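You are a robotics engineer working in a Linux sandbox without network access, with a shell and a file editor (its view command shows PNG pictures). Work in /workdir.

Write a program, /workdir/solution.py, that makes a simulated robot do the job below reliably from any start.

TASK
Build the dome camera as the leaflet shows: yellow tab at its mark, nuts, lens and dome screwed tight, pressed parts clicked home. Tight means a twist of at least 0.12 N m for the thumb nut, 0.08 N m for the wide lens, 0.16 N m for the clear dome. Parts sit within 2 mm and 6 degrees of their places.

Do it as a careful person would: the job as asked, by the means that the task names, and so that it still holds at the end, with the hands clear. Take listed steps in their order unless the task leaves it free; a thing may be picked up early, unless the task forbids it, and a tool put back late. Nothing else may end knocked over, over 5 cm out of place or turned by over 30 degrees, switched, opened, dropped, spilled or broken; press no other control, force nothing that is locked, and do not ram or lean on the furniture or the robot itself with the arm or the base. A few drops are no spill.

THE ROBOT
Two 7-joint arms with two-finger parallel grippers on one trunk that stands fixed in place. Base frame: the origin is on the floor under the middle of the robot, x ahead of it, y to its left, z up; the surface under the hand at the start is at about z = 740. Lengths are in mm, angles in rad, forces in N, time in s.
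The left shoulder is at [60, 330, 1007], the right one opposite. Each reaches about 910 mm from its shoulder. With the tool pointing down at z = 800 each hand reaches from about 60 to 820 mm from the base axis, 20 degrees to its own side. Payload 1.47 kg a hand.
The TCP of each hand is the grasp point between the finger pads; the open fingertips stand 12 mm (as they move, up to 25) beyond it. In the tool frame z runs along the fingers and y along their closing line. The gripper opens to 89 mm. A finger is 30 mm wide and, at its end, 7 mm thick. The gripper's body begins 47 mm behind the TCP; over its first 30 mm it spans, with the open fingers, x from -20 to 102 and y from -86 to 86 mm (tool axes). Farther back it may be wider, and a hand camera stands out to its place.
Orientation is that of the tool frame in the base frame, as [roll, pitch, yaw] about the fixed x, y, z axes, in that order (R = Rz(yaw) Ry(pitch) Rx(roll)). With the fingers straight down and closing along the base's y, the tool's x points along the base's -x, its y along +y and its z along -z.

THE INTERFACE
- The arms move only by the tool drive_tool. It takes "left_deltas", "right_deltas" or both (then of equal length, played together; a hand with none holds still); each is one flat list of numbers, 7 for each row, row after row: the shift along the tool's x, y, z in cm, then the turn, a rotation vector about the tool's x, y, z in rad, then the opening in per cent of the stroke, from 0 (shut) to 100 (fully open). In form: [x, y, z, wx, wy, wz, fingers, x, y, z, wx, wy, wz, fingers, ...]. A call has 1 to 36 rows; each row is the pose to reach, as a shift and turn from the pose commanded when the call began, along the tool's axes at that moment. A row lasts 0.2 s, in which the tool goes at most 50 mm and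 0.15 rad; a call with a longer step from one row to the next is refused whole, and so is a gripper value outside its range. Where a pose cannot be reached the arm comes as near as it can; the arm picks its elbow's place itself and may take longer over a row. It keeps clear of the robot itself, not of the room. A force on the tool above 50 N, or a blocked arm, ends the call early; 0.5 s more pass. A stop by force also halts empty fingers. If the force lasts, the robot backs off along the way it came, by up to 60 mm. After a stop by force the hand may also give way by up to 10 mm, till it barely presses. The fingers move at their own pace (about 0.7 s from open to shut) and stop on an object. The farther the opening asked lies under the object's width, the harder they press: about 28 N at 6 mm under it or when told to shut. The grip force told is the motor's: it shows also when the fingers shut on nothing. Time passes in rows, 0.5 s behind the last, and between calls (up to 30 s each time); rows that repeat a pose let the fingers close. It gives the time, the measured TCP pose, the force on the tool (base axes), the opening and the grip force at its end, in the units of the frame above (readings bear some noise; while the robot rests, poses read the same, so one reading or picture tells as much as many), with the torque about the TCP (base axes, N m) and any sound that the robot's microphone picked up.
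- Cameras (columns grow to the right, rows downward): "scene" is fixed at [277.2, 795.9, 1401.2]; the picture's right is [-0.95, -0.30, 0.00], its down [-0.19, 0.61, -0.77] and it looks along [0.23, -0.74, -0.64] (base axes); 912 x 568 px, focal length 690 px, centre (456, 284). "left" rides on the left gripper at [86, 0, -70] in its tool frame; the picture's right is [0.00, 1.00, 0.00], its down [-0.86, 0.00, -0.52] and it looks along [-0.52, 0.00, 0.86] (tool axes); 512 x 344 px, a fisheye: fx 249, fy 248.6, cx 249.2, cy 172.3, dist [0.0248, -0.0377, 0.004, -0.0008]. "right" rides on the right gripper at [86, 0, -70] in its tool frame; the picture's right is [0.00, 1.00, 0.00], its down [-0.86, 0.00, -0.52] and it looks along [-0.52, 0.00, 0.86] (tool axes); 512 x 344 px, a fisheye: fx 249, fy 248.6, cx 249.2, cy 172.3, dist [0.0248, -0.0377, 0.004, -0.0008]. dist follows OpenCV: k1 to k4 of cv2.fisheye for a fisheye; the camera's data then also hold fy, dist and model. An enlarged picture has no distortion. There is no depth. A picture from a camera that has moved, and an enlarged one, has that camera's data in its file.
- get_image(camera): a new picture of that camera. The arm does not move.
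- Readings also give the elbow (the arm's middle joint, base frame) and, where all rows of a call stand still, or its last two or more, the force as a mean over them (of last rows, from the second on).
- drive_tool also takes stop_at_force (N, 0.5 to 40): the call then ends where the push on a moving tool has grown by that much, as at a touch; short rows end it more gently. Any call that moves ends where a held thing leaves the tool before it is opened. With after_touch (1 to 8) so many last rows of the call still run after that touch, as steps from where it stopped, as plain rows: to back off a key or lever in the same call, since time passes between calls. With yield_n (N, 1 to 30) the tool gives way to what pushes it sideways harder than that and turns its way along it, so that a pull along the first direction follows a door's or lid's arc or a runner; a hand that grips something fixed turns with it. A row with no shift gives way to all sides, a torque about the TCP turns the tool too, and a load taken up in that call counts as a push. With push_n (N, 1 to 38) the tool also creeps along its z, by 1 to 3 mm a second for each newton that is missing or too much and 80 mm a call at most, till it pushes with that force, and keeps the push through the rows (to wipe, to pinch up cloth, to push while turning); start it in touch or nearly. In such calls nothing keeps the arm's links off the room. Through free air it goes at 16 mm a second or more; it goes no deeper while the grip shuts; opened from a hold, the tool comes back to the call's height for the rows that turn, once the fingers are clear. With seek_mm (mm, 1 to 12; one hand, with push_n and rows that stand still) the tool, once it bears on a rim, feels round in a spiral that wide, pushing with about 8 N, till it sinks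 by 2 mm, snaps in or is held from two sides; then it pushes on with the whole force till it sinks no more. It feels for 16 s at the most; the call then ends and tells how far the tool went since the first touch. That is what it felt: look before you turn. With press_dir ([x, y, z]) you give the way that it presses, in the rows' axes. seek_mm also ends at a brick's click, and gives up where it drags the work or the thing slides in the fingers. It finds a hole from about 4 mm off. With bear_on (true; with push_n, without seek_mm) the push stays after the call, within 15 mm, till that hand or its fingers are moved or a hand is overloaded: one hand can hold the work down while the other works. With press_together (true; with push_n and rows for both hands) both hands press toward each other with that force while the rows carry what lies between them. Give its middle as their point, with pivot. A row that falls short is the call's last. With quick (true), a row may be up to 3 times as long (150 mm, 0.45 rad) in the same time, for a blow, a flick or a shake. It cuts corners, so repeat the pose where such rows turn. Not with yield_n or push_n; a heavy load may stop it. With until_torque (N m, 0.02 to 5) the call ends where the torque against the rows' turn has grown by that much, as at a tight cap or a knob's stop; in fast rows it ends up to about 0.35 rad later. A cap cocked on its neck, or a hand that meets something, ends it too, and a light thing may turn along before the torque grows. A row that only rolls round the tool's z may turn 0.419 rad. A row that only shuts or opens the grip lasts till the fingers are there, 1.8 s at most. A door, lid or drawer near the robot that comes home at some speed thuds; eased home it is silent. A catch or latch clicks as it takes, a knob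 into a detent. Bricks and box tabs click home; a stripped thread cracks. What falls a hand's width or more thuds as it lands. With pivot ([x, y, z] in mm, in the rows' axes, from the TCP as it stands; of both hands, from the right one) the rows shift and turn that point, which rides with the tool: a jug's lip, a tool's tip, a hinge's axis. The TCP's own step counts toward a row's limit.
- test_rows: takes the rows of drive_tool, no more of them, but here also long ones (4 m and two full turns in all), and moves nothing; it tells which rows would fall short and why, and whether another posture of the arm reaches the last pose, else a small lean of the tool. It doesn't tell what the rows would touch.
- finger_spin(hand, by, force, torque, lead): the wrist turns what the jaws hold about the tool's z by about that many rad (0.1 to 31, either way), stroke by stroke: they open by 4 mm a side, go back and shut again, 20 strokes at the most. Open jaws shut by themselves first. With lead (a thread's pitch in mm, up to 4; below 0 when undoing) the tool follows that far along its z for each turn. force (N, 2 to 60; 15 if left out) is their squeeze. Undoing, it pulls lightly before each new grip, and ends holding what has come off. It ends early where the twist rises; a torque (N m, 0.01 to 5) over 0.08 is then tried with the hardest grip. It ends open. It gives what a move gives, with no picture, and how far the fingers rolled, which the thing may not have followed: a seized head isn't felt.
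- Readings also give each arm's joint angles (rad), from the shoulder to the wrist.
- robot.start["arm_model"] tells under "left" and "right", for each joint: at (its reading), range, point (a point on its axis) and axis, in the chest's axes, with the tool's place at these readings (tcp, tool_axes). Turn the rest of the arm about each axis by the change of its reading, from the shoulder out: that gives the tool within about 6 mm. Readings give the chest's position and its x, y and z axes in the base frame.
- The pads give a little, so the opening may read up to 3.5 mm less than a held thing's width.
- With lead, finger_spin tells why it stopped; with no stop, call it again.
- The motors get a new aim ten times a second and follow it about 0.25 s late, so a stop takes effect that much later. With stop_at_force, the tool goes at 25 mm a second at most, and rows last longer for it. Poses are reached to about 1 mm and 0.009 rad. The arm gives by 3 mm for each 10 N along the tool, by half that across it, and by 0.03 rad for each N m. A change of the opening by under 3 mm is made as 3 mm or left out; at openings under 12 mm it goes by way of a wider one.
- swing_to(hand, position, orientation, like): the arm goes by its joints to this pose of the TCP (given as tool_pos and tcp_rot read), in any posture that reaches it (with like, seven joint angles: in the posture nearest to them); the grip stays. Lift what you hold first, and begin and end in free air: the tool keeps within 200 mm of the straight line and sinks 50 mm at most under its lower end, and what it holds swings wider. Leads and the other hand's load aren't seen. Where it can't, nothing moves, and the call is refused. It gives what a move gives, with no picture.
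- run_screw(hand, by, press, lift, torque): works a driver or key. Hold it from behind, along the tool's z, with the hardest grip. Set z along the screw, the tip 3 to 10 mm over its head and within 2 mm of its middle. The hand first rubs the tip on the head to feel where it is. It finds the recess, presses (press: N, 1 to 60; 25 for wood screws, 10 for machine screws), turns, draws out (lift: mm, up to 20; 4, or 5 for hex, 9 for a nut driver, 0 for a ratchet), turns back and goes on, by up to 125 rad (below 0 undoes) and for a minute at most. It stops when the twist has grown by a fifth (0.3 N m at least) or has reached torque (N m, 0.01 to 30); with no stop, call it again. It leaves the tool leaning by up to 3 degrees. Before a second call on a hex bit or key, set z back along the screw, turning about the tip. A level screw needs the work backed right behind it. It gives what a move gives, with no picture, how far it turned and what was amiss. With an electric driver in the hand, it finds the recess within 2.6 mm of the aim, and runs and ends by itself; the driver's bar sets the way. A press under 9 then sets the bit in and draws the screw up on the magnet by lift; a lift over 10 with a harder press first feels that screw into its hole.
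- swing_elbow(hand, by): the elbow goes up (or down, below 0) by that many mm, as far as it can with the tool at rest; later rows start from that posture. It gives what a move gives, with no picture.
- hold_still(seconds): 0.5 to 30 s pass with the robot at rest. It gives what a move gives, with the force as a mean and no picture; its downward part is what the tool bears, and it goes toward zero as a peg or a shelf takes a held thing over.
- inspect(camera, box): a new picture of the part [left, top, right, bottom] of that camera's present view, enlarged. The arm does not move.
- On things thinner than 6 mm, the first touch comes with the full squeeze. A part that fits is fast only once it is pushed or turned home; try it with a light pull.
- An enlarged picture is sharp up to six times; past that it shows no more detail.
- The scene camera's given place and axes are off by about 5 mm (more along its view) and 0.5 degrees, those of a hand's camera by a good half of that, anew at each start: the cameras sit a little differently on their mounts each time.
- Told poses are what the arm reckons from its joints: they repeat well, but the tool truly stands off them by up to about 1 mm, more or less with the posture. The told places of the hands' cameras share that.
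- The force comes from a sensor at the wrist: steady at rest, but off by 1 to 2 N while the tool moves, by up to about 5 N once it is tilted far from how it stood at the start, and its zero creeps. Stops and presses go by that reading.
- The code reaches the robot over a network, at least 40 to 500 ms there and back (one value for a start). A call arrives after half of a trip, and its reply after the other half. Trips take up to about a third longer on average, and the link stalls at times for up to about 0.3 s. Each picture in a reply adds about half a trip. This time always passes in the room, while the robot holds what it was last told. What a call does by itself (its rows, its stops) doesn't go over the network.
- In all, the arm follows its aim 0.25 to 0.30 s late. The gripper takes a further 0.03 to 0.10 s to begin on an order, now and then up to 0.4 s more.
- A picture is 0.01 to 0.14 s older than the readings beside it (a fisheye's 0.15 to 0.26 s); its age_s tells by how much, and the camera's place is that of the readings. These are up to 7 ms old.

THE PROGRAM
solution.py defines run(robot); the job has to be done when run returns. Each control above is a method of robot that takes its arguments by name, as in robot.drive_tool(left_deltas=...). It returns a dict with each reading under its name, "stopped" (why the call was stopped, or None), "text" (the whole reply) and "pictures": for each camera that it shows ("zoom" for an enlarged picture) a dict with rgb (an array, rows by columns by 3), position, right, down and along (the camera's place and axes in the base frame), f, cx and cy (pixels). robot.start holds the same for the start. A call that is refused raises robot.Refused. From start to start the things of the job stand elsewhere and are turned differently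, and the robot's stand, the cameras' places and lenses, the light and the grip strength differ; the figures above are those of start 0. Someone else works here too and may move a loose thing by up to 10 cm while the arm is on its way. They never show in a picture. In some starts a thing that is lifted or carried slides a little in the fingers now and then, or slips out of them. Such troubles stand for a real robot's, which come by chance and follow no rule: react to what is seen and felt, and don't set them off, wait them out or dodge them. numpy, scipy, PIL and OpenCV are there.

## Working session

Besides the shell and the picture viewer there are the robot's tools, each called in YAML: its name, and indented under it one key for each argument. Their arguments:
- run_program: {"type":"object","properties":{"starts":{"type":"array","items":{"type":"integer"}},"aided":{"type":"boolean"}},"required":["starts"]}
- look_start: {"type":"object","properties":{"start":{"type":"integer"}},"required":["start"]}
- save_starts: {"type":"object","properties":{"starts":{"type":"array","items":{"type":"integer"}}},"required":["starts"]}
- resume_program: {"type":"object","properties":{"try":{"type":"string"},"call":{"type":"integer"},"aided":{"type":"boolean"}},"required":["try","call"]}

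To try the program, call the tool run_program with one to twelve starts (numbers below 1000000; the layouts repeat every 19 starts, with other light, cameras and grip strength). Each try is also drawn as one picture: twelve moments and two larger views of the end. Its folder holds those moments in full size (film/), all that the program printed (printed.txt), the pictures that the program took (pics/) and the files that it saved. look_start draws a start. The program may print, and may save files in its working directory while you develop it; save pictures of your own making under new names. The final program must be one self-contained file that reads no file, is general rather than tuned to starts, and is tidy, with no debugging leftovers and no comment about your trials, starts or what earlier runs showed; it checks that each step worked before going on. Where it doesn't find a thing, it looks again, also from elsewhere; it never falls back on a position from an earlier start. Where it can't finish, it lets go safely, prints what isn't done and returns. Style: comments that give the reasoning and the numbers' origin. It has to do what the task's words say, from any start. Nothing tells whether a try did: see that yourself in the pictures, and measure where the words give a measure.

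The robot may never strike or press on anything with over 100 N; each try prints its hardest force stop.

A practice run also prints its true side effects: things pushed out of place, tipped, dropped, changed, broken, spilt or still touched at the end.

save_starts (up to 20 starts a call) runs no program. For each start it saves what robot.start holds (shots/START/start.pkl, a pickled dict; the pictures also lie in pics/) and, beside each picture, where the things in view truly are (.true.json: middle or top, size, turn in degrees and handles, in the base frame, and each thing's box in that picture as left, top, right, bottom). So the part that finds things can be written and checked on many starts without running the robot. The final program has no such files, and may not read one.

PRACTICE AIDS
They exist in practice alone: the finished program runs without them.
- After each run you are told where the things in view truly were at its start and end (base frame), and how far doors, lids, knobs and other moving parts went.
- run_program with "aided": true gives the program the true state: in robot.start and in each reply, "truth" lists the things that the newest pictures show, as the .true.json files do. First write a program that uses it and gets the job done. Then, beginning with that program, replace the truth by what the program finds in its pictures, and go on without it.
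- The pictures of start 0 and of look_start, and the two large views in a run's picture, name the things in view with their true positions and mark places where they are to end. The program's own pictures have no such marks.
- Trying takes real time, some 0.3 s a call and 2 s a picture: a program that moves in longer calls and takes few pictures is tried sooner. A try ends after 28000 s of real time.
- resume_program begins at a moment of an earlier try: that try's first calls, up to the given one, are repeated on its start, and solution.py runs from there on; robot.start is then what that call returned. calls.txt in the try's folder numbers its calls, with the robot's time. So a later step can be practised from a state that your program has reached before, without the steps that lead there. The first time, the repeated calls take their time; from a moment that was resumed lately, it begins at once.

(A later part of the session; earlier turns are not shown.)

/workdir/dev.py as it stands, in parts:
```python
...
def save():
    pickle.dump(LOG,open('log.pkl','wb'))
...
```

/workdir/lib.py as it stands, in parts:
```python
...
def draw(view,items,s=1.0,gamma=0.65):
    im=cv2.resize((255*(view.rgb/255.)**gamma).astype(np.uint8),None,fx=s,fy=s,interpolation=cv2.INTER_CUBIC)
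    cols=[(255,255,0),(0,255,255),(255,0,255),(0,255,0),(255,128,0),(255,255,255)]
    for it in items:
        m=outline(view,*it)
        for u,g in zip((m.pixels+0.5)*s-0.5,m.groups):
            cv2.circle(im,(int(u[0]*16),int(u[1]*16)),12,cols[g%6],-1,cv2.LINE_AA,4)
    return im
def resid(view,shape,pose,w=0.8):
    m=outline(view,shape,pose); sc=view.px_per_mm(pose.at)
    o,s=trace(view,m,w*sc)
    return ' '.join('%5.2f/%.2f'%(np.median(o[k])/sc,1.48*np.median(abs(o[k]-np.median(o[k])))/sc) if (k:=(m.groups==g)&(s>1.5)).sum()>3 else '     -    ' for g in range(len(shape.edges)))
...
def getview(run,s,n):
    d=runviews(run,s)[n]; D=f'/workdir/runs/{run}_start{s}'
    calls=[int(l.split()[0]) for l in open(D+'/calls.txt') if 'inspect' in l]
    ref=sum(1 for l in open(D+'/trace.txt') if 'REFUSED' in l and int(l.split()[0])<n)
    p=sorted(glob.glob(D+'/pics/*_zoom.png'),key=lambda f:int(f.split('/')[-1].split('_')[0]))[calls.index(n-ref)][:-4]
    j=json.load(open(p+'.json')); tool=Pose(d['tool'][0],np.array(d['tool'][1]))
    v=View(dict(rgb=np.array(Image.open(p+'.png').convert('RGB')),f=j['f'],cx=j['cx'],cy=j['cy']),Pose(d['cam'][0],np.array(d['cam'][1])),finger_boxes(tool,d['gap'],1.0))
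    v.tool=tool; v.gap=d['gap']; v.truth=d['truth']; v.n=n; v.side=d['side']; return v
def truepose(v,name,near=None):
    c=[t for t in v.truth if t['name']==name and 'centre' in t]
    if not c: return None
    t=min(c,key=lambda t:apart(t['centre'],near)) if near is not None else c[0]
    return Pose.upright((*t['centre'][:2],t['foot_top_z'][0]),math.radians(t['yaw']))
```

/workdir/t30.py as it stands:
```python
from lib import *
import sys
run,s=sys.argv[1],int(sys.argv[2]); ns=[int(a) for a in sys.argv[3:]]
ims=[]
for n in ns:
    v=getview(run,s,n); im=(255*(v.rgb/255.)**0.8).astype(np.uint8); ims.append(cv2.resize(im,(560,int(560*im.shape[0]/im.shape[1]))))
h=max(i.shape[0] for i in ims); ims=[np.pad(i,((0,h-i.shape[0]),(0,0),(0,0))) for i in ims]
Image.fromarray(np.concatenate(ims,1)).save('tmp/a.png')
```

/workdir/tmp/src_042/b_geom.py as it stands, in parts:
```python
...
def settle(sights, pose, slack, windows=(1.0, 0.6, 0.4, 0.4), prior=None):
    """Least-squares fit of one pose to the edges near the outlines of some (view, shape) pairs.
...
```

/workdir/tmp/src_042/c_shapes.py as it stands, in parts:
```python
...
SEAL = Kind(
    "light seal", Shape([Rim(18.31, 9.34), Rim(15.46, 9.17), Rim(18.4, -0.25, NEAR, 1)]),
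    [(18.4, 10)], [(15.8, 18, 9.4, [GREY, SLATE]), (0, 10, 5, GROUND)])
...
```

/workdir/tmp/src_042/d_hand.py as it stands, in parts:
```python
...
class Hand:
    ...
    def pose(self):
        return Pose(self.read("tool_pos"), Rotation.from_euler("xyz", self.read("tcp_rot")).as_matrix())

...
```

```bash
cd /workdir && cat lib.py; python3 t30.py 043 61 646 710; grep -n "FIT light seal\|FIT board " runs/043_start*/trace.txt | cut -c10-200
```

```text
import glob, pickle, json
for _f in sorted(glob.glob('/workdir/src/[a-y]*.py')): exec(compile(open(_f).read(),_f,'exec'))
import tools as T
from tools import show, grid
from PIL import Image
def asview(p): return View(p,Pose(p['position'],T.axes(p)))
def draw(view,items,s=1.0,gamma=0.65):
    im=cv2.resize((255*(view.rgb/255.)**gamma).astype(np.uint8),None,fx=s,fy=s,interpolation=cv2.INTER_CUBIC)
    cols=[(255,255,0),(0,255,255),(255,0,255),(0,255,0),(255,128,0),(255,255,255)]
    for it in items:
        m=outline(view,*it)
        for u,g in zip((m.pixels+0.5)*s-0.5,m.groups):
            cv2.circle(im,(int(u[0]*16),int(u[1]*16)),12,cols[g%6],-1,cv2.LINE_AA,4)
    return im
def resid(view,shape,pose,w=0.8):
    m=outline(view,shape,pose); sc=view.px_per_mm(pose.at)
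    o,s=trace(view,m,w*sc)
    return ' '.join('%5.2f/%.2f'%(np.median(o[k])/sc,1.48*np.median(abs(o[k]-np.median(o[k])))/sc) if (k:=(m.groups==g)&(s>1.5)).sum()>3 else '     -    ' for g in range(len(shape.edges)))
def loadviews(run):
    out=[]
    for d in pickle.load(open(glob.glob('/workdir/runs/%s*/views.pkl'%run)[0],'rb')):
        tool=Pose(*d['tool'])
        v=View(dict(rgb=d['rgb'],f=d['f'],cx=d['c'][0],cy=d['c'][1]),Pose(*d['cam']),finger_boxes(tool,d['gap'],1.0)); v.tool=tool; v.gap=d['gap']; v.clock=d['clock']; v.tag=d.get('tag'); v.side=d['side']; out.append(v)
    return out
def aspic(v):
    A=v.camera.axes; return dict(rgb=v.rgb,f=v.f,cx=v.centre[0],cy=v.centre[1],position=v.camera.at,right=A[:,0],down=A[:,1],along=A[:,2])
np.set_printoptions(precision=2, suppress=True, linewidth=170)
def survey_data():
    out={}
    for d in sorted(glob.glob('/workdir/runs/033_*')):
        out[int(d.split('start')[1])]=(loadviews(d.split('/')[-1]),pickle.load(open(d+'/truth.pkl','rb')))
    return out
_VC={}
def runviews(run,s):
    if (run,s) not in _VC: _VC[run,s]={(v:=json.loads(l))['n']:v for l in open(f'/workdir/runs/{run}_start{s}/views.jsonl')}
    return _VC[run,s]
def getview(run,s,n):
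    d=runviews(run,s)[n]; D=f'/workdir/runs/{run}_start{s}'
    calls=[int(l.split()[0]) for l in open(D+'/calls.txt') if 'inspect' in l]
    ref=sum(1 for l in open(D+'/trace.txt') if 'REFUSED' in l and int(l.split()[0])<n)
    p=sorted(glob.glob(D+'/pics/*_zoom.png'),key=lambda f:int(f.split('/')[-1].split('_')[0]))[calls.index(n-ref)][:-4]
    j=json.load(open(p+'.json')); tool=Pose(d['tool'][0],np.array(d['tool'][1]))
    v=View(dict(rgb=np.array(Image.open(p+'.png').convert('RGB')),f=j['f'],cx=j['cx'],cy=j['cy']),Pose(d['cam'][0],np.array(d['cam'][1])),finger_boxes(tool,d['gap'],1.0))
    v.tool=tool; v.gap=d['gap']; v.truth=d['truth']; v.n=n; v.side=d['side']; return v
def truepose(v,name,near=None):
    c=[t for t in v.truth if t['name']==name and 'centre' in t]
    if not c: return None
    t=min(c,key=lambda t:apart(t['centre'],near)) if near is not None else c[0]
    return Pose.upright((*t['centre'][:2],t['foot_top_z'][0]),math.radians(t['yaw']))
start55/trace.txt:159: 127  246.4     FIT board view 127 [540.41 334.34 748.29] yaw -69.0 lean 0.001 sup 0.90 n 401 moved [ 0.24 -0.38 -0.92] -0.1 true-fit [-0.41 -0.34 -0.29] yaw -0.0
start55/trace.txt:160: 127  246.4     FIT board view 127 [540.41 334.34 748.3 ] yaw -68.9 lean 0.001 sup 0.90 n 401 moved [ 0.25 -0.37 -0.91] -0.1 true-fit [-0.41 -0.34 -0.3 ] yaw -0.1
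start55/trace.txt:161: 127  246.4     FIT board view 127 [540.47 334.34 748.27] yaw 8.9 lean 0.001 sup 0.56 n 431 moved [ 0.31 -0.37 -0.94] 77.7 true-fit [-0.47 -0.34 -0.27] yaw -77.9
start55/trace.txt:162: 127  246.4     FIT board view 127 [540.44 334.34 748.24] yaw 119.6 lean 0.002 sup 0.57 n 431 moved [ 0.28 -0.37 -0.97] -171.5 true-fit [-0.44 -0.34 -0.24] yaw 171.4
start55/trace.txt:163: 127  246.4     FIT board view 127 [540.47 334.42 748.33] yaw -172.8 lean 0.001 sup 0.59 n 431 moved [ 0.31 -0.29 -0.87] -103.9 true-fit [-0.47 -0.42 -0.33] yaw 103.8
start55/trace.txt:172: 133  260.3    FIT board view 133 [557.71  21.69 776.4 ] yaw 81.6 lean 0.009 sup 0.90 n 327 moved [-0.78 -0.41 -0.29] 0.4 true-fit [ 0.29  0.31 -0.4 ] yaw -0.6
start55/trace.txt:192: 146  276.0    FIT board view 146 [520.95  -5.83 755.34] yaw 81.3 lean 0.003 sup 0.77 n 440 moved [0.79 0.46 0.34] -0.2 true-fit [ 0.05 -0.17 -0.34] yaw -0.3
start55/trace.txt:1224: 821 1524.4     FIT light seal view 821 [ 484.95 -340.31  748.18] yaw -135.0 lean 0.000 sup 0.87 n 89 moved [1.02 1.47 0.27] -0.0 true-fit [-0.95 -0.69 -0.18] yaw 21.0
start55/trace.txt:1234: 828 1537.2    FIT light seal view 828 [520.05 -32.59 818.23] yaw -95.2 lean 0.006 sup 0.84 n 75 moved [-0.44 -1.19  0.06] 0.0 true-fit [-0.05 -1.41 -0.23] yaw 17.2
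start55/trace.txt:1256: 843 1555.9    FIT light seal view 843 [523.18   7.05 792.98] yaw 99.9 lean 0.001 sup 0.83 n 165 moved [ 0.3  -1.09 -0.79] -0.0 true-fit [-0.18 -0.05  0.02] yaw -177.9
start55/trace.txt:1275: 855 1572.9    FIT light seal view 855 [523.04   7.01 793.04] yaw 99.9 lean 0.003 sup 0.83 n 166 moved [-0.06 -0.36 -0.03] -0.0 true-fit [-0.04 -0.01 -0.04] yaw -177.9
start56/trace.txt:185: 147  305.1     FIT board view 147 [592.72 350.18 747.59] yaw 103.2 lean 0.001 sup 0.96 n 431 moved [-0.15  0.22 -1.19] 0.0 true-fit [ 0.28 -1.18  0.41] yaw -0.2
start56/trace.txt:186: 147  305.1     FIT board view 147 [592.72 350.17 747.57] yaw 103.2 lean 0.000 sup 0.96 n 431 moved [-0.14  0.21 -1.21] 0.0 true-fit [ 0.28 -1.17  0.43] yaw -0.2
start56/trace.txt:187: 147  305.1     FIT board view 147 [592.7  350.14 747.54] yaw -152.9 lean 0.001 sup 0.64 n 400 moved [-0.16  0.18 -1.24] 104.0 true-fit [ 0.3  -1.14  0.46] yaw -104.1
start56/trace.txt:188: 147  305.1     FIT board view 147 [592.72 350.17 747.55] yaw -68.7 lean 0.001 sup 0.58 n 428 moved [-0.14  0.21 -1.23] -171.9 true-fit [ 0.28 -1.17  0.45] yaw 171.7
start56/trace.txt:189: 147  305.1     FIT board view 147 [592.73 350.17 747.58] yaw 29.4 lean 0.000 sup 0.58 n 431 moved [-0.13  0.21 -1.2 ] -73.7 true-fit [ 0.27 -1.17  0.42] yaw 73.6
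start56/trace.txt:199: 154  320.6    FIT board view 154 [568.58  24.22 776.64] yaw -86.6 lean 0.018 sup 0.48 n 332 moved [-0.18 -3.42 -0.04] -1.1 true-fit [0.42 3.78 0.36] yaw -4.4
start56/trace.txt:263: 214  477.7     FIT board view 214 [593.1  350.61 747.54] yaw 97.5 lean 0.000 sup 0.89 n 395 moved [-0.23  0.12 -1.52] 0.2 true-fit [-0.1  -0.61  0.46] yaw -0.5
start56/trace.txt:264: 214  477.7     FIT board view 214 [593.11 350.6  747.51] yaw 97.5 lean 0.000 sup 0.88 n 395 moved [-0.21  0.11 -1.55] 0.2 true-fit [-0.11 -0.6   0.49] yaw -0.5
start56/trace.txt:265: 214  477.7     FIT board view 214 [593.07 350.62 747.53] yaw -158.6 lean 0.001 sup 0.70 n 421 moved [-0.25  0.14 -1.52] 104.1 true-fit [-0.07 -0.62  0.47] yaw -104.4
start56/trace.txt:266: 214  477.7     FIT board view 214 [593.04 350.65 747.54] yaw -74.7 lean 0.000 sup 0.57 n 433 moved [-0.29  0.17 -1.51] -172.0 true-fit [-0.04 -0.65  0.46] yaw 171.7
start56/trace.txt:267: 214  477.7     FIT board view 214 [593.07 350.64 747.54] yaw -6.3 lean 0.000 sup 0.59 n 421 moved [-0.26  0.16 -1.51] -103.6 true-fit [-0.07 -0.64  0.46] yaw 103.3
start56/trace.txt:276: 220  491.7    FIT board view 220 [545.59  19.28 776.17] yaw -85.8 lean 0.005 sup 0.89 n 317 moved [-0.16  0.14 -0.37] -0.4 true-fit [-0.59  0.72 -0.17] yaw -0.2
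start56/trace.txt:298: 235  512.1    FIT board view 235 [572.73 -19.35 754.39] yaw -84.8 lean 0.001 sup 0.73 n 440 moved [ 0.11  0.05 -0.43] 0.6 true-fit [ 0.27 -0.65  0.61] yaw -0.2
start56/trace.txt:1442:1001 2056.5     FIT light seal view 1001 [ 370.22 -131.32  740.01] yaw 75.0 lean 0.000 sup 0.59 n 85 moved [-2.25  0.04 -0.15] 0.0 true-fit [ 3.78  0.32 -0.01] yaw 24.0
start56/trace.txt:1450:1006 2068.2    FIT light seal view 1006 [545.69 -25.11 818.17] yaw -164.6 lean 0.013 sup 0.91 n 79 moved [1.93 0.38 0.12] 0.0 true-fit [-0.69  0.11 -0.17] yaw 16.6
start56/trace.txt:1472:1021 2095.5    FIT light seal view 1021 [581.62 -16.27 792.68] yaw 105.3 lean 0.002 sup 0.80 n 164 moved [-0.77 -0.4  -0.56] -0.0 true-fit [0.38 0.27 0.32] yaw 105.7
start56/trace.txt:1492:1034 2115.7    FIT light seal view 1034 [581.61 -16.01 792.78] yaw 105.2 lean 0.002 sup 0.87 n 163 moved [ 0.31 -0.49 -0.11] -0.1 true-fit [0.39 0.01 0.22] yaw 106.8
start58/trace.txt:174: 136  286.9     FIT board view 136 [667.   304.27 747.26] yaw 62.8 lean 0.002 sup 0.91 n 419 moved [ 2.12  0.24 -0.82] -0.1 true-fit [-0.   -1.27  0.74] yaw 0.2
start58/trace.txt:175: 136  286.9     FIT board view 136 [667.   304.27 747.25] yaw 62.9 lean 0.000 sup 0.91 n 419 moved [ 2.11  0.23 -0.84] -0.1 true-fit [ 0.   -1.27  0.75] yaw 0.1
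start58/trace.txt:176: 136  286.9     FIT board view 136 [667.03 304.29 747.34] yaw 167.0 lean 0.002 sup 0.58 n 432 moved [ 2.15  0.25 -0.74] 104.0 true-fit [-0.03 -1.29  0.66] yaw -104.0
start58/trace.txt:177: 136  286.9     FIT board view 136 [667.54 304.63 748.  ] yaw -129.3 lean 0.002 sup 0.50 n 432 moved [ 2.66  0.6  -0.09] 167.8 true-fit [-0.54 -1.63  0.  ] yaw -167.7
start58/trace.txt:178: 136  286.9     FIT board view 136 [667.05 304.35 747.34] yaw -41.2 lean 0.002 sup 0.60 n 408 moved [ 2.17  0.31 -0.74] -104.1 true-fit [-0.05 -1.35  0.66] yaw 104.2
start58/trace.txt:186: 141  298.2    FIT board view 141 [540.29 -30.01 777.15] yaw -0.1 lean 0.011 sup 0.85 n 323 moved [-0.21  0.15 -0.51] -0.2 true-fit [-0.29 -0.99  0.85] yaw 0.1
start58/trace.txt:202: 150  310.8    FIT board view 150 [586.05 -42.6  754.11] yaw -0.1 lean 0.002 sup 0.75 n 440 moved [ 0.07 -0.9   0.05] 0.2 true-fit [-0.05 -0.4   0.89] yaw 0.1
start58/trace.txt:1268: 852 1711.1     FIT light seal view 852 [ 409.2  -244.59  740.01] yaw -120.0 lean 0.000 sup 0.48 n 87 moved [-2.53  2.3  -0.49] 0.0 true-fit [ 1.8  -2.41 -0.01] yaw 22.
start58/trace.txt:1277: 858 1723.7    FIT light seal view 858 [560.53 -56.08 820.5 ] yaw -99.6 lean 0.003 sup 0.85 n 80 moved [ 0.75  2.01 -0.04] -0.0 true-fit [-0.53 -1.92 -2.5 ] yaw 15.6
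start58/trace.txt:1341: 918 1850.1     FIT light seal view 918 [ 407.82 -242.12  740.02] yaw -120.0 lean 0.000 sup 0.46 n 85 moved [-2.75  1.69 -0.52] 0.0 true-fit [ 2.18 -1.88 -0.02] yaw 15.
start58/trace.txt:1351: 925 1864.2    FIT light seal view 925 [559.53 -57.65 819.9 ] yaw -99.5 lean 0.006 sup 0.84 n 82 moved [0.34 0.36 0.08] 0.0 true-fit [-0.53 -1.35  0.1 ] yaw 15.5
start58/trace.txt:1371: 938 1882.2    FIT light seal view 938 [566.07 -20.12 794.32] yaw 65.4 lean 0.002 sup 0.87 n 165 moved [ 0.13 -1.24 -0.02] -0.0 true-fit [-0.07 -0.88 -1.32] yaw -150.4
start58/trace.txt:1392: 952 1903.2    FIT light seal view 952 [566.04 -20.1  794.47] yaw 65.3 lean 0.001 sup 0.88 n 165 moved [-0.07 -0.25  0.04] -0.1 true-fit [-0.04 -0.9  -1.47] yaw -150.3
start59/trace.txt:160: 128  255.4     FIT board view 128 [503.43 308.76 747.57] yaw -102.6 lean 0.001 sup 0.90 n 431 moved [ 2.35 -1.04 -1.62] -0.1 true-fit [-0.43  0.24  0.43] yaw -0.4
start59/trace.txt:161: 128  255.4     FIT board view 128 [503.43 308.76 747.57] yaw -102.6 lean 0.001 sup 0.90 n 430 moved [ 2.35 -1.04 -1.63] -0.1 true-fit [-0.43  0.24  0.43] yaw -0.4
start59/trace.txt:162: 128  255.4     FIT board view 128 [503.63 308.74 747.79] yaw 1.3 lean 0.002 sup 0.63 n 431 moved [ 2.56 -1.07 -1.4 ] 103.9 true-fit [-0.63  0.26  0.21] yaw -104.3
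start59/trace.txt:163: 128  255.4     FIT board view 128 [503.63 308.76 747.81] yaw 86.1 lean 0.002 sup 0.56 n 421 moved [ 2.55 -1.05 -1.39] -171.4 true-fit [-0.63  0.24  0.19] yaw 170.9
start59/trace.txt:164: 128  255.4     FIT board view 128 [503.53 308.7  747.66] yaw 153.4 lean 0.001 sup 0.58 n 430 moved [ 2.46 -1.1  -1.53] -104.1 true-fit [-0.53  0.3   0.34] yaw 103.6
start59/trace.txt:173: 134  266.1    FIT board view 134 [470.52  33.01 774.28] yaw -90.3 lean 0.006 sup 0.85 n 281 moved [-0.14  0.12 -0.19] 0.2 true-fit [-0.52 -0.01  0.72] yaw 0.3
start59/trace.txt:192: 146  280.8    FIT board view 146 [516.84  19.96 754.77] yaw -90.2 lean 0.002 sup 0.82 n 440 moved [ 0.13 -0.84 -0.01] 0.2 true-fit [0.16 0.04 0.23] yaw 0.2
start59/trace.txt:1237: 835 1565.5     FIT light seal view 835 [247.38 -44.21 739.9 ] yaw 165.0 lean 0.000 sup 0.67 n 94 moved [ 2.17  0.94 -0.5 ] 0.0 true-fit [-0.38  0.21  0.1 ] yaw -61.0
start59/trace.txt:1246: 841 1576.9    FIT light seal view 841 [466.03  13.77 818.81] yaw -165.6 lean 0.005 sup 0.81 n 81 moved [ 0.63 -0.34  0.15] -0.0 true-fit [-1.03  0.23 -0.81] yaw -59.4
start59/trace.txt:1263: 851 1589.7    FIT light seal view 851 [503.63  23.09 792.86] yaw 73.9 lean 0.003 sup 0.84 n 164 moved [-0.41 -0.69 -0.69] 0.0 true-fit [-0.63 -0.09  0.14] yaw 61.1
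start59/trace.txt:1282: 863 1606.3    FIT light seal view 863 [503.57  23.03 792.86] yaw 73.9 lean 0.003 sup 0.87 n 164 moved [-0.2  -0.53 -0.4 ] -0.0 true-fit [ 0.43 -0.03  0.14] yaw 61.1
start60/trace.txt:160: 126  253.5     FIT board view 126 [662.83 197.26 748.32] yaw 33.8 lean 0.002 sup 0.86 n 414 moved [ 1.6   0.6  -0.37] 0.2 true-fit [-0.83  1.74 -0.32] yaw 0.2
start60/trace.txt:161: 126  253.5     FIT board view 126 [662.86 197.25 748.36] yaw 33.8 lean 0.001 sup 0.89 n 414 moved [ 1.62  0.58 -0.33] 0.1 true-fit [-0.86  1.75 -0.36] yaw 0.2
start60/trace.txt:162: 126  253.5     FIT board view 126 [662.86 197.27 748.46] yaw 137.6 lean 0.003 sup 0.56 n 430 moved [ 1.62  0.61 -0.23] 104.0 true-fit [-0.86  1.73 -0.46] yaw -103.6
start60/trace.txt:163: 126  253.5     FIT board view 126 [662.81 197.27 748.44] yaw -128.5 lean 0.003 sup 0.53 n 369 moved [ 1.58  0.61 -0.25] -162.1 true-fit [-0.81  1.73 -0.44] yaw 162.5
start60/trace.txt:164: 126  253.5     FIT board view 126 [662.79 197.29 748.49] yaw -70.1 lean 0.002 sup 0.60 n 402 moved [ 1.56  0.63 -0.2 ] -103.7 true-fit [-0.79  1.71 -0.49] yaw 104.1
start60/trace.txt:173: 132  264.5    FIT board view 132 [552.71 -20.58 774.99] yaw 17.6 lean 0.009 sup 0.84 n 291 moved [-0.02  0.3  -0.33] 0.3 true-fit [0.29 1.58 0.01] yaw 0.4
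start60/trace.txt:189: 141  275.9    FIT board view 141 [577.05 -61.74 755.78] yaw 17.4 lean 0.007 sup 0.65 n 440 moved [ 0.37 -0.3   0.56] 0.1 true-fit [-0.05  1.74 -0.78] yaw -0.4
start60/trace.txt:2122:1587 3016.7     FIT light seal view 1587 [430.31 -79.27 739.97] yaw 180.0 lean 0.000 sup 0.58 n 85 moved [ 1.13 -2.37 -0.04] -0.0 true-fit [-0.31  3.27  0.03] yaw -138.
start60/trace.txt:2130:1592 3025.2    FIT light seal view 1592 [504.43 -72.41 819.29] yaw -170.9 lean 0.011 sup 0.92 n 76 moved [0.47 0.26 0.11] -0.0 true-fit [-0.43  0.41 -0.29] yaw -135.1
start60/trace.txt:2149:1604 3040.7    FIT light seal view 1604 [543.93 -70.56 793.44] yaw 84.0 lean 0.002 sup 0.37 n 163 moved [-0.68  0.12 -0.44] -0.0 true-fit [  1.07  -3.44 -10.44] yaw -33
start60/trace.txt:2172:1620 3062.6    FIT light seal view 1620 [542.37 -68.36 792.77] yaw 83.4 lean 0.000 sup 0.32 n 163 moved [-1.57  2.25 -1.21] -0.6 true-fit [  0.63  -1.64 -15.77] yaw -34
start61/trace.txt:195: 143  309.2     FIT board view 143 [692.43 222.45 748.05] yaw -128.8 lean 0.001 sup 0.88 n 433 moved [ 1.92  0.78 -1.25] -0.3 true-fit [-0.43  0.55 -0.05] yaw -0.2
start61/trace.txt:196: 143  309.2     FIT board view 143 [692.44 222.45 748.07] yaw -128.8 lean 0.001 sup 0.88 n 433 moved [ 1.93  0.78 -1.24] -0.3 true-fit [-0.44  0.55 -0.07] yaw -0.2
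< truncated lines 115-120 >
...0 lean 0.000 sup 0.80 n 82 moved [ 0.57 -0.02  0.08] -0.0 true-fit [-0.68  1.04 -0.06] yaw -
start61/trace.txt:1595:1191 2506.4    FIT light seal view 1191 [ 576.33 -108.75  818.32] yaw -102.6 lean 0.006 sup 0.83 n 82 moved [-0.2  -2.23  0.05] 0.0 true-fit [-1.33  0.75 -0.32] yaw -15
start61/trace.txt:1656:1248 2630.1     FIT light seal view 1248 [ 545.23 -227.08  748.01] yaw -120.0 lean 0.000 sup 0.79 n 80 moved [ 0.12 -0.05 -0.16] 0.0 true-fit [-1.23  1.08 -0.01] yaw -1
start61/trace.txt:1664:1253 2639.6    FIT light seal view 1253 [ 575.56 -107.38  817.45] yaw -102.4 lean 0.004 sup 0.84 n 82 moved [ 0.04 -1.12  0.05] 0.0 true-fit [-0.56  0.38 -0.45] yaw -14
start61/trace.txt:1682:1264 2655.2    FIT light seal view 1264 [584.77 -69.14 792.59] yaw 107.8 lean 0.001 sup 0.82 n 164 moved [ 0.51 -0.63 -0.69] 0.2 true-fit [-0.77  1.14  0.41] yaw 135.2
start61/trace.txt:1702:1277 2675.4    FIT light seal view 1277 [585.05 -68.99 792.89] yaw 107.9 lean 0.001 sup 0.82 n 164 moved [ 1.11 -0.29 -0.23] 0.1 true-fit [-1.05  0.99  0.11] yaw 135.1
start62/trace.txt:205: 151  348.8     FIT board view 151 [490.72 256.01 747.97] yaw -176.8 lean 0.001 sup 0.91 n 431 moved [ 0.5   0.72 -1.56] -0.3 true-fit [-0.72 -0.01  0.03] yaw -0.2
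start62/trace.txt:206: 151  348.8     FIT board view 151 [490.71 256.   747.98] yaw -176.8 lean 0.001 sup 0.91 n 432 moved [ 0.49  0.72 -1.55] -0.2 true-fit [-0.71 -0.    0.02] yaw -0.2
start62/trace.txt:207: 151  348.8     FIT board view 151 [490.8  256.02 748.08] yaw -72.9 lean 0.002 sup 0.61 n 431 moved [ 0.58  0.73 -1.45] 103.6 true-fit [-0.8  -0.02 -0.08] yaw -104.1
start62/trace.txt:208: 151  348.8     FIT board view 151 [490.79 256.   748.07] yaw 0.8 lean 0.002 sup 0.64 n 404 moved [ 0.58  0.72 -1.46] 177.3 true-fit [-0.79 -0.   -0.07] yaw -177.8
start62/trace.txt:209: 151  348.8     FIT board view 151 [490.71 255.96 747.95] yaw 79.4 lean 0.001 sup 0.60 n 420 moved [ 0.49  0.68 -1.58] -104.1 true-fit [-0.71  0.04  0.05] yaw 103.6
start62/trace.txt:217: 156  361.0    FIT board view 156 [406.38 -72.23 777.06] yaw -166.3 lean 0.013 sup 0.87 n 285 moved [ 0.11  0.07 -0.22] -0.2 true-fit [-0.38 -0.77 -0.06] yaw 0.3
start62/trace.txt:235: 167  378.1    FIT board view 167 [441.94 -40.35 755.15] yaw -165.6 lean 0.002 sup 0.77 n 440 moved [ 0.34 -0.86  0.28] 0.0 true-fit [ 0.06  0.35 -0.15] yaw -0.4
start62/trace.txt:1500: 981 2120.5     FIT light seal view 981 [ 567.71 -133.19  739.97] yaw 150.0 lean 0.000 sup 0.70 n 88 moved [ 3.86 -0.02  0.1 ] -0.0 true-fit [-0.71  0.19  0.03] yaw 40.
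start62/trace.txt:1508: 986 2134.7    FIT light seal view 986 [438.27 -80.7  818.91] yaw -98.9 lean 0.009 sup 0.84 n 83 moved [ 0.07 -2.01  0.06] -0.0 true-fit [ 0.73 -1.3   0.09] yaw 44.9
start62/trace.txt:1577:1051 2286.3     FIT light seal view 1051 [ 566.47 -132.46  740.08] yaw 150.0 lean 0.000 sup 0.75 n 76 moved [ 3.46 -0.37  0.19] -0.0 true-fit [-0.47  0.46 -0.08] yaw 45
start62/trace.txt:1585:1056 2300.4    FIT light seal view 1056 [437.08 -77.87 818.61] yaw -99.1 lean 0.006 sup 0.85 n 81 moved [ 0.39 -0.4   0.02] -0.0 true-fit [ 0.92 -1.13  0.39] yaw 45.1
start62/trace.txt:1607:1071 2328.3    FIT light seal view 1071 [444.25 -39.92 793.1 ] yaw 66.1 lean 0.003 sup 0.84 n 165 moved [ 0.86 -0.57 -0.57] 0.1 true-fit [ 0.75 -1.08 -0.1 ] yaw -120.1
start62/trace.txt:1627:1084 2351.2    FIT light seal view 1084 [444.32 -40.09 793.2 ] yaw 66.1 lean 0.003 sup 0.82 n 164 moved [ 0.85 -0.74 -0.09] 0.1 true-fit [ 0.68 -0.91 -0.2 ] yaw -119.1
start63/trace.txt:158: 126  318.1     FIT board view 126 [687.38 245.24 747.61] yaw -166.2 lean 0.001 sup 0.94 n 431 moved [ 2.64  1.29 -2.16] 0.2 true-fit [-0.38 -0.24  0.39] yaw 0.2
start63/trace.txt:159: 126  318.1     FIT board view 126 [687.37 245.23 747.59] yaw -166.2 lean 0.000 sup 0.94 n 431 moved [ 2.63  1.28 -2.18] 0.2 true-fit [-0.37 -0.23  0.41] yaw 0.2
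start63/trace.txt:160: 126  318.1     FIT board view 126 [687.37 245.19 747.61] yaw -62.4 lean 0.001 sup 0.61 n 431 moved [ 2.63  1.23 -2.16] 104.0 true-fit [-0.37 -0.19  0.39] yaw -103.6
start63/trace.txt:161: 126  318.1     FIT board view 126 [687.36 245.19 747.59] yaw 13.5 lean 0.001 sup 0.60 n 409 moved [ 2.62  1.24 -2.17] 179.9 true-fit [-0.36 -0.19  0.41] yaw -179.5
start63/trace.txt:162: 126  318.1     FIT board view 126 [687.4  245.22 747.63] yaw 119.7 lean 0.001 sup 0.59 n 410 moved [ 2.65  1.26 -2.14] -74.0 true-fit [-0.4  -0.22  0.37] yaw 74.3
start63/trace.txt:170: 131  331.4    FIT board view 131 [ 491.42 -110.82  776.74] yaw 177.5 lean 0.009 sup 0.82 n 284 moved [ 0.35  0.26 -0.57] 0.1 true-fit [-0.42 -0.18  0.26] yaw -0.5
start63/trace.txt:188: 142  352.0    FIT board view 142 [533.54 -89.37 754.61] yaw 177.1 lean 0.001 sup 0.82 n 440 moved [ 0.12 -0.07 -0.31] 0.3 true-fit [-0.54  0.37  0.39] yaw -0.1
start63/trace.txt:1315: 872 2059.7     FIT light seal view 872 [ 595.03 -401.02  748.26] yaw 120.0 lean 0.000 sup 0.86 n 95 moved [ 0.21 -1.37 -0.07] 0.0 true-fit [-0.03  1.02 -0.26] yaw -102
start63/trace.txt:1323: 877 2073.0    FIT light seal view 877 [ 533.11 -110.46  817.58] yaw -106.9 lean 0.005 sup 0.86 n 79 moved [ 0.73  0.07 -0.07] 0.0 true-fit [-1.11 -0.54 -0.58] yaw -103
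start63/trace.txt:1344: 891 2102.9    FIT light seal view 891 [543.68 -74.21 793.21] yaw 103.3 lean 0.001 sup 0.81 n 166 moved [-0.2  -1.13 -0.44] 0.3 true-fit [ 0.32  0.21 -0.21] yaw 41.7
start63/trace.txt:1363: 903 2125.6    FIT light seal view 903 [543.64 -73.89 793.09] yaw 103.3 lean 0.003 sup 0.80 n 165 moved [ 0.42 -0.27  0.06] 0.0 true-fit [ 0.36 -0.11 -0.09] yaw 41.7
start64/trace.txt:180: 140  278.6     FIT board view 140 [529.69 312.4  747.59] yaw -107.5 lean 0.000 sup 0.94 n 404 moved [-0.16 -0.92 -1.27] -0.3 true-fit [-0.69 -0.4   0.41] yaw -0.5
start64/trace.txt:181: 140  278.6     FIT board view 140 [529.68 312.39 747.55] yaw -107.5 lean 0.001 sup 0.94 n 404 moved [-0.17 -0.93 -1.3 ] -0.2 true-fit [-0.68 -0.39  0.45] yaw -0.5
start64/trace.txt:182: 140  278.6     FIT board view 140 [529.76 312.44 747.61] yaw -3.7 lean 0.000 sup 0.58 n 431 moved [-0.09 -0.89 -1.24] 103.6 true-fit [-0.76 -0.44  0.39] yaw -104.3
start64/trace.txt:183: 140  278.6     FIT board view 140 [529.76 312.44 747.61] yaw 60.0 lean 0.001 sup 0.57 n 410 moved [-0.09 -0.89 -1.24] 167.2 true-fit [-0.76 -0.44  0.39] yaw -168.0
start64/trace.txt:184: 140  278.6     FIT board view 140 [529.72 312.42 747.58] yaw 148.6 lean 0.000 sup 0.60 n 416 moved [-0.13 -0.9  -1.27] -104.1 true-fit [-0.72 -0.42  0.42] yaw 103.4
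start64/trace.txt:193: 146  292.2    FIT board view 146 [541.61  45.42 776.15] yaw 91.5 lean 0.009 sup 0.92 n 316 moved [-0.03  0.06 -0.23] 0.3 true-fit [0.39 0.58 0.85] yaw -0.5
start64/trace.txt:215: 161  311.9    FIT board view 161 [519.33   4.09 754.96] yaw 91.3 lean 0.006 sup 0.75 n 440 moved [0.86 0.41 0.38] 0.2 true-fit [-0.33 -0.09  0.04] yaw -0.3
start64/trace.txt:1352: 926 1806.5     FIT light seal view 926 [ 475.28 -307.73  748.22] yaw 135.0 lean 0.000 sup 0.87 n 89 moved [ 0.77 -0.23 -0.28] 0.0 true-fit [-1.28  0.73 -0.22] yaw 30.0
start64/trace.txt:1361: 932 1818.9    FIT light seal view 932 [496.9   26.73 819.1 ] yaw 166.6 lean 0.006 sup 0.85 n 81 moved [-0.46  0.24  0.18] -0.0 true-fit [-0.9   0.27 -0.1 ] yaw 32.4
start64/trace.txt:1383: 947 1838.9    FIT light seal view 947 [533.83  17.56 793.55] yaw 76.6 lean 0.003 sup 0.88 n 164 moved [-1.47 -0.08 -0.25] -0.0 true-fit [ 0.17 -0.56 -0.55] yaw 122.4
start64/trace.txt:1405: 962 1861.0    FIT light seal view 962 [533.82  17.46 793.7 ] yaw 76.6 lean 0.003 sup 0.83 n 164 moved [-0.35 -0.73 -0.1 ] 0.0 true-fit [ 0.18 -0.46 -0.7 ] yaw 122.4
start65/trace.txt:182: 141  327.6     FIT board view 141 [673.05 384.61 748.34] yaw 154.5 lean 0.002 sup 0.92 n 420 moved [ 2.39 -0.31 -1.06] -0.2 true-fit [-1.05  0.39 -0.34] yaw -0.5
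start65/trace.txt:183: 141  327.6     FIT board view 141 [673.07 384.61 748.37] yaw 154.5 lean 0.001 sup 0.92 n 420 moved [ 2.41 -0.31 -1.03] -0.2 true-fit [-1.07  0.39 -0.37] yaw -0.5
start65/trace.txt:184: 141  327.6     FIT board view 141 [673.06 384.57 748.39] yaw -101.6 lean 0.002 sup 0.62 n 391 moved [ 2.4  -0.35 -1.01] 103.7 true-fit [-1.06  0.43 -0.39] yaw -104.4
start65/trace.txt:185: 141  327.6     FIT board view 141 [673.04 384.64 748.38] yaw -27.3 lean 0.001 sup 0.58 n 420 moved [ 2.37 -0.29 -1.02] 178.0 true-fit [-1.04  0.36 -0.38] yaw -178.7
start65/trace.txt:186: 141  327.6     FIT board view 141 [673.05 384.63 748.4 ] yaw 76.7 lean 0.001 sup 0.58 n 370 moved [ 2.39 -0.3  -1.01] -78.0 true-fit [-1.05  0.37 -0.4 ] yaw 77.3
start65/trace.txt:197: 149  344.4    FIT board view 149 [526.92  62.49 775.09] yaw 150.5 lean 0.024 sup 0.47 n 350 moved [ 4.02  0.41 -1.06] 0.8 true-fit [-4.92  0.51 -5.09] yaw 0.5
start65/trace.txt:263: 211  505.3     FIT board view 211 [673.65 384.28 748.48] yaw 155.3 lean 0.002 sup 0.92 n 417 moved [ 2.08 -0.11 -0.88] -0.0 true-fit [-0.65  0.72 -0.48] yaw -0.3
start65/trace.txt:264: 211  505.3     FIT board view 211 [673.69 384.27 748.54] yaw 155.3 lean 0.001 sup 0.91 n 417 moved [ 2.12 -0.12 -0.82] -0.1 true-fit [-0.69  0.73 -0.54] yaw -0.3
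start65/trace.txt:265: 211  505.3     FIT board view 211 [673.61 384.24 748.46] yaw -100.9 lean 0.002 sup 0.60 n 399 moved [ 2.04 -0.15 -0.9 ] 103.8 true-fit [-0.61  0.76 -0.46] yaw -104.1
start65/trace.txt:266: 211  505.3     FIT board view 211 [673.6  384.31 748.45] yaw -26.5 lean 0.001 sup 0.55 n 418 moved [ 2.02 -0.08 -0.91] 178.2 true-fit [-0.6   0.69 -0.45] yaw -178.5
start65/trace.txt:267: 211  505.3     FIT board view 211 [673.66 384.28 748.52] yaw 51.4 lean 0.001 sup 0.55 n 432 moved [ 2.08 -0.11 -0.83] -104.0 true-fit [-0.66  0.72 -0.52] yaw 103.6
start65/trace.txt:275: 216  517.7    FIT board view 216 [523.27  61.7  776.92] yaw 150.3 lean 0.008 sup 0.85 n 329 moved [-0.25 -0.08 -0.46] 0.3 true-fit [-0.27  0.3   0.08] yaw -0.3
start65/trace.txt:293: 227  535.3    FIT board view 227 [569.52  49.57 755.17] yaw 149.7 lean 0.002 sup 0.80 n 440 moved [-0.55  0.36 -0.02] -0.1 true-fit [-0.52  0.43 -0.17] yaw 0.3
start65/trace.txt:1424: 963 2111.7     FIT light seal view 963 [442.03  23.1  739.96] yaw -90.0 lean 0.000 sup 0.52 n 84 moved [-3.04  0.81 -0.54] 0.0 true-fit [ 3.97 -1.1   0.04] yaw 136.0
start65/trace.txt:1432: 968 2122.4    FIT light seal view 968 [564.49   9.13 818.81] yaw -103.1 lean 0.005 sup 0.85 n 79 moved [ 0.49 -0.14  0.03] -0.0 true-fit [ 0.51 -1.13  0.19] yaw 136.1
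start65/trace.txt:1448: 977 2136.7    FIT light seal view 977 [572.53  47.24 795.92] yaw 106.9 lean 0.005 sup 0.54 n 185 moved [-0.01 -0.61  2.05] 0.1 true-fit [ 0.47 -0.24 -2.92] yaw -74.9
start65/trace.txt:1468: 990 2159.4    FIT light seal view 990 [573.41  46.55 792.7 ] yaw 106.9 lean 0.002 sup 0.87 n 159 moved [ 1.32 -0.38 -0.25] -0.0 true-fit [0.59 0.45 0.3 ] yaw -74.9
start66/trace.txt:155: 123  239.2     FIT board view 123 [559.51 159.16 747.82] yaw -142.3 lean 0.001 sup 0.87 n 402 moved [ 0.06 -0.22 -1.06] -0.1 true-fit [-0.51 -0.16  0.18] yaw 0.3
start66/trace.txt:156: 123  239.2     FIT board view 123 [559.51 159.15 747.82] yaw -142.3 lean 0.000 sup 0.88 n 402 moved [ 0.06 -0.23 -1.06] -0.1 true-fit [-0.51 -0.15  0.18] yaw 0.3
start66/trace.txt:157: 123  239.2     FIT board view 123 [559.57 159.05 747.87] yaw -38.4 lean 0.001 sup 0.63 n 414 moved [ 0.12 -0.32 -1.01] 103.8 true-fit [-0.57 -0.05  0.13] yaw -103.6
start66/trace.txt:158: 123  239.2     FIT board view 123 [559.55 159.09 747.81] yaw 30.7 lean 0.001 sup 0.59 n 378 moved [ 0.1  -0.28 -1.07] 172.9 true-fit [-0.55 -0.09  0.19] yaw -172.7
start66/trace.txt:159: 123  239.2     FIT board view 123 [559.57 159.04 747.83] yaw 113.9 lean 0.001 sup 0.59 n 419 moved [ 0.12 -0.33 -1.05] -103.9 true-fit [-0.57 -0.04  0.17] yaw 104.1
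start66/trace.txt:167: 128  248.1    FIT board view 128 [504.09 -44.32 775.11] yaw -175.9 lean 0.002 sup 0.89 n 279 moved [ 0.06 -0.13 -0.41] 0.3 true-fit [-0.09  0.32 -0.11] yaw -0.1
start66/trace.txt:186: 140  262.7    FIT board view 140 [507.41 -91.58 754.58] yaw -176.6 lean 0.005 sup 0.81 n 440 moved [ 0.27 -0.13  0.11] -0.3 true-fit [-0.41 -0.42  0.42] yaw 0.6
start66/trace.txt:1271: 859 1598.3     FIT light seal view 859 [ 324.48 -480.22  739.99] yaw 60.0 lean 0.000 sup 0.41 n 80 moved [ 1.37 -2.36 -0.07] -0.0 true-fit [-2.48  2.22  0.01] yaw -137
start66/trace.txt:1279: 864 1609.5    FIT light seal view 864 [479.74 -93.32 819.5 ] yaw 156.6 lean 0.006 sup 0.83 n 78 moved [-0.41 -0.25  0.1 ] 0.0 true-fit [-0.74  0.32  0.5 ] yaw -134.6
start66/trace.txt:1298: 876 1624.5    FIT light seal view 876 [ 515.15 -107.75  793.72] yaw 6.9 lean 0.002 sup 0.77 n 168 moved [-1.15  0.24 -0.25] 0.0 true-fit [-0.15 -0.25 -0.72] yaw 13.1
start66/trace.txt:1317: 888 1641.8    FIT light seal view 888 [ 515.08 -107.9   793.48] yaw 6.8 lean 0.001 sup 0.81 n 166 moved [-0.72 -0.41  0.01] -0.1 true-fit [-0.08 -0.1  -0.48] yaw 13.2
start67/trace.txt:150: 118  231.8     FIT board view 118 [539.48 406.67 747.99] yaw -43.0 lean 0.002 sup 0.89 n 401 moved [ 1.69  0.49 -0.6 ] 0.1 true-fit [-0.48 -0.67  0.01] yaw -0.0
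start67/trace.txt:151: 118  231.8     FIT board view 118 [539.48 406.66 747.98] yaw -42.9 lean 0.001 sup 0.89 n 401 moved [ 1.69  0.48 -0.6 ] 0.1 true-fit [-0.48 -0.66  0.02] yaw -0.1
start67/trace.txt:152: 118  231.8     FIT board view 118 [539.51 406.67 747.95] yaw 60.9 lean 0.001 sup 0.57 n 416 moved [ 1.72  0.49 -0.63] 103.9 true-fit [-0.51 -0.67  0.05] yaw -103.9
start67/trace.txt:153: 118  231.8     FIT board view 118 [539.53 406.64 747.93] yaw 124.3 lean 0.002 sup 0.58 n 398 moved [ 1.74  0.46 -0.66] 167.3 true-fit [-0.53 -0.64  0.07] yaw -167.3
start67/trace.txt:154: 118  231.8     FIT board view 118 [539.48 406.7  747.98] yaw -116.9 lean 0.002 sup 0.52 n 405 moved [ 1.69  0.52 -0.61] -73.8 true-fit [-0.48 -0.7   0.02] yaw 73.9
start67/trace.txt:162: 123  242.9    FIT board view 123 [539.83 -24.84 777.49] yaw -70.5 lean 0.016 sup 0.87 n 314 moved [ 0.16  0.07 -0.  ] 3.4 true-fit [-0.83 -0.16  0.51] yaw -0.5
start67/trace.txt:178: 132  254.1    FIT board view 132 [551.55  20.97 755.02] yaw -73.9 lean 0.009 sup 0.72 n 440 moved [ 0.05 -0.48 -0.19] 0.0 true-fit [-0.55 -0.97 -0.02] yaw -0.1
start67/trace.txt:1317: 894 1675.3     FIT light seal view 894 [ 302.5  -174.19  739.98] yaw -75.0 lean 0.000 sup 0.55 n 88 moved [-2.12 -0.3  -0.25] 0.0 true-fit [2.5  0.19 0.02] yaw -75.0
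start67/trace.txt:1326: 900 1686.8    FIT light seal view 900 [533.96  25.02 819.19] yaw -92.8 lean 0.006 sup 0.85 n 86 moved [ 0.37 -0.03  0.11] 0.0 true-fit [ 0.04 -1.02  0.81] yaw -75.2
start67/trace.txt:1348: 915 1705.0    FIT light seal view 915 [535.31  64.04 792.9 ] yaw 87.3 lean 0.002 sup 0.83 n 163 moved [ 0.14 -0.61 -1.14] 0.1 true-fit [-0.31 -0.04  0.1 ] yaw 104.7
start67/trace.txt:1369: 929 1724.0    FIT light seal view 929 [535.2   64.16 792.62] yaw 87.3 lean 0.002 sup 0.87 n 163 moved [ 0.51  0.39 -0.78] 0.0 true-fit [ 0.8  -0.16  0.38] yaw 104.7
```

View /workdir/tmp/a.png

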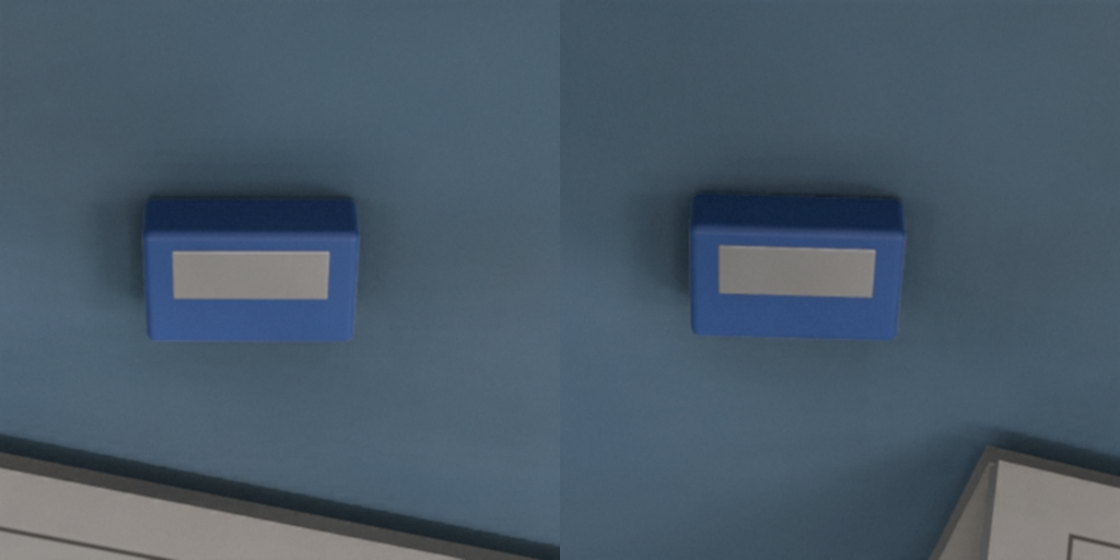

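```bash
cd /workdir && cat > t43.py <<'EOF'
from lib import *
ims=[]
for s,n in ((56,1001),(58,852),(65,963),(66,859),(55,821),(62,981)):
    v=getview('043',s,n); tp=truepose(v,'light seal')
    f=settle([(v,SEAL.shape)],tp,(5,5,.4,1e-3,1e-3,1e-3))
    print(s,f.pose.at-tp.at,round(f.support,2),resid(v,SEAL.shape,f.pose))
    ims.append(cv2.resize(draw(v,[(SEAL.shape,f.pose)]),(480,480)))
Image.fromarray(np.concatenate([np.concatenate(ims[:3],1),np.concatenate(ims[3:],1)])).save('tmp/a.png')
EOF
python3 t43.py
```

```text
56 [-0.72 -0.76 -0.1 ] 0.63 -0.00/0.04 -0.05/0.05  0.62/0.23
58 [1.13 1.38 0.12] 0.58  0.08/0.08 -0.02/0.04  0.49/0.16
65 [-0.96  1.    0.02] 0.6  0.04/0.03 -0.03/0.02  0.53/0.12
66 [-0.24 -0.7   0.04] 0.54  0.04/0.02 -0.05/0.02  0.52/0.21
55 [0.95 0.68 0.18] 0.85  0.03/0.07 -0.04/0.05  0.09/0.15
62 [ 0.71 -0.18 -0.03] 0.7  0.02/0.03 -0.05/0.02  0.65/0.09
```

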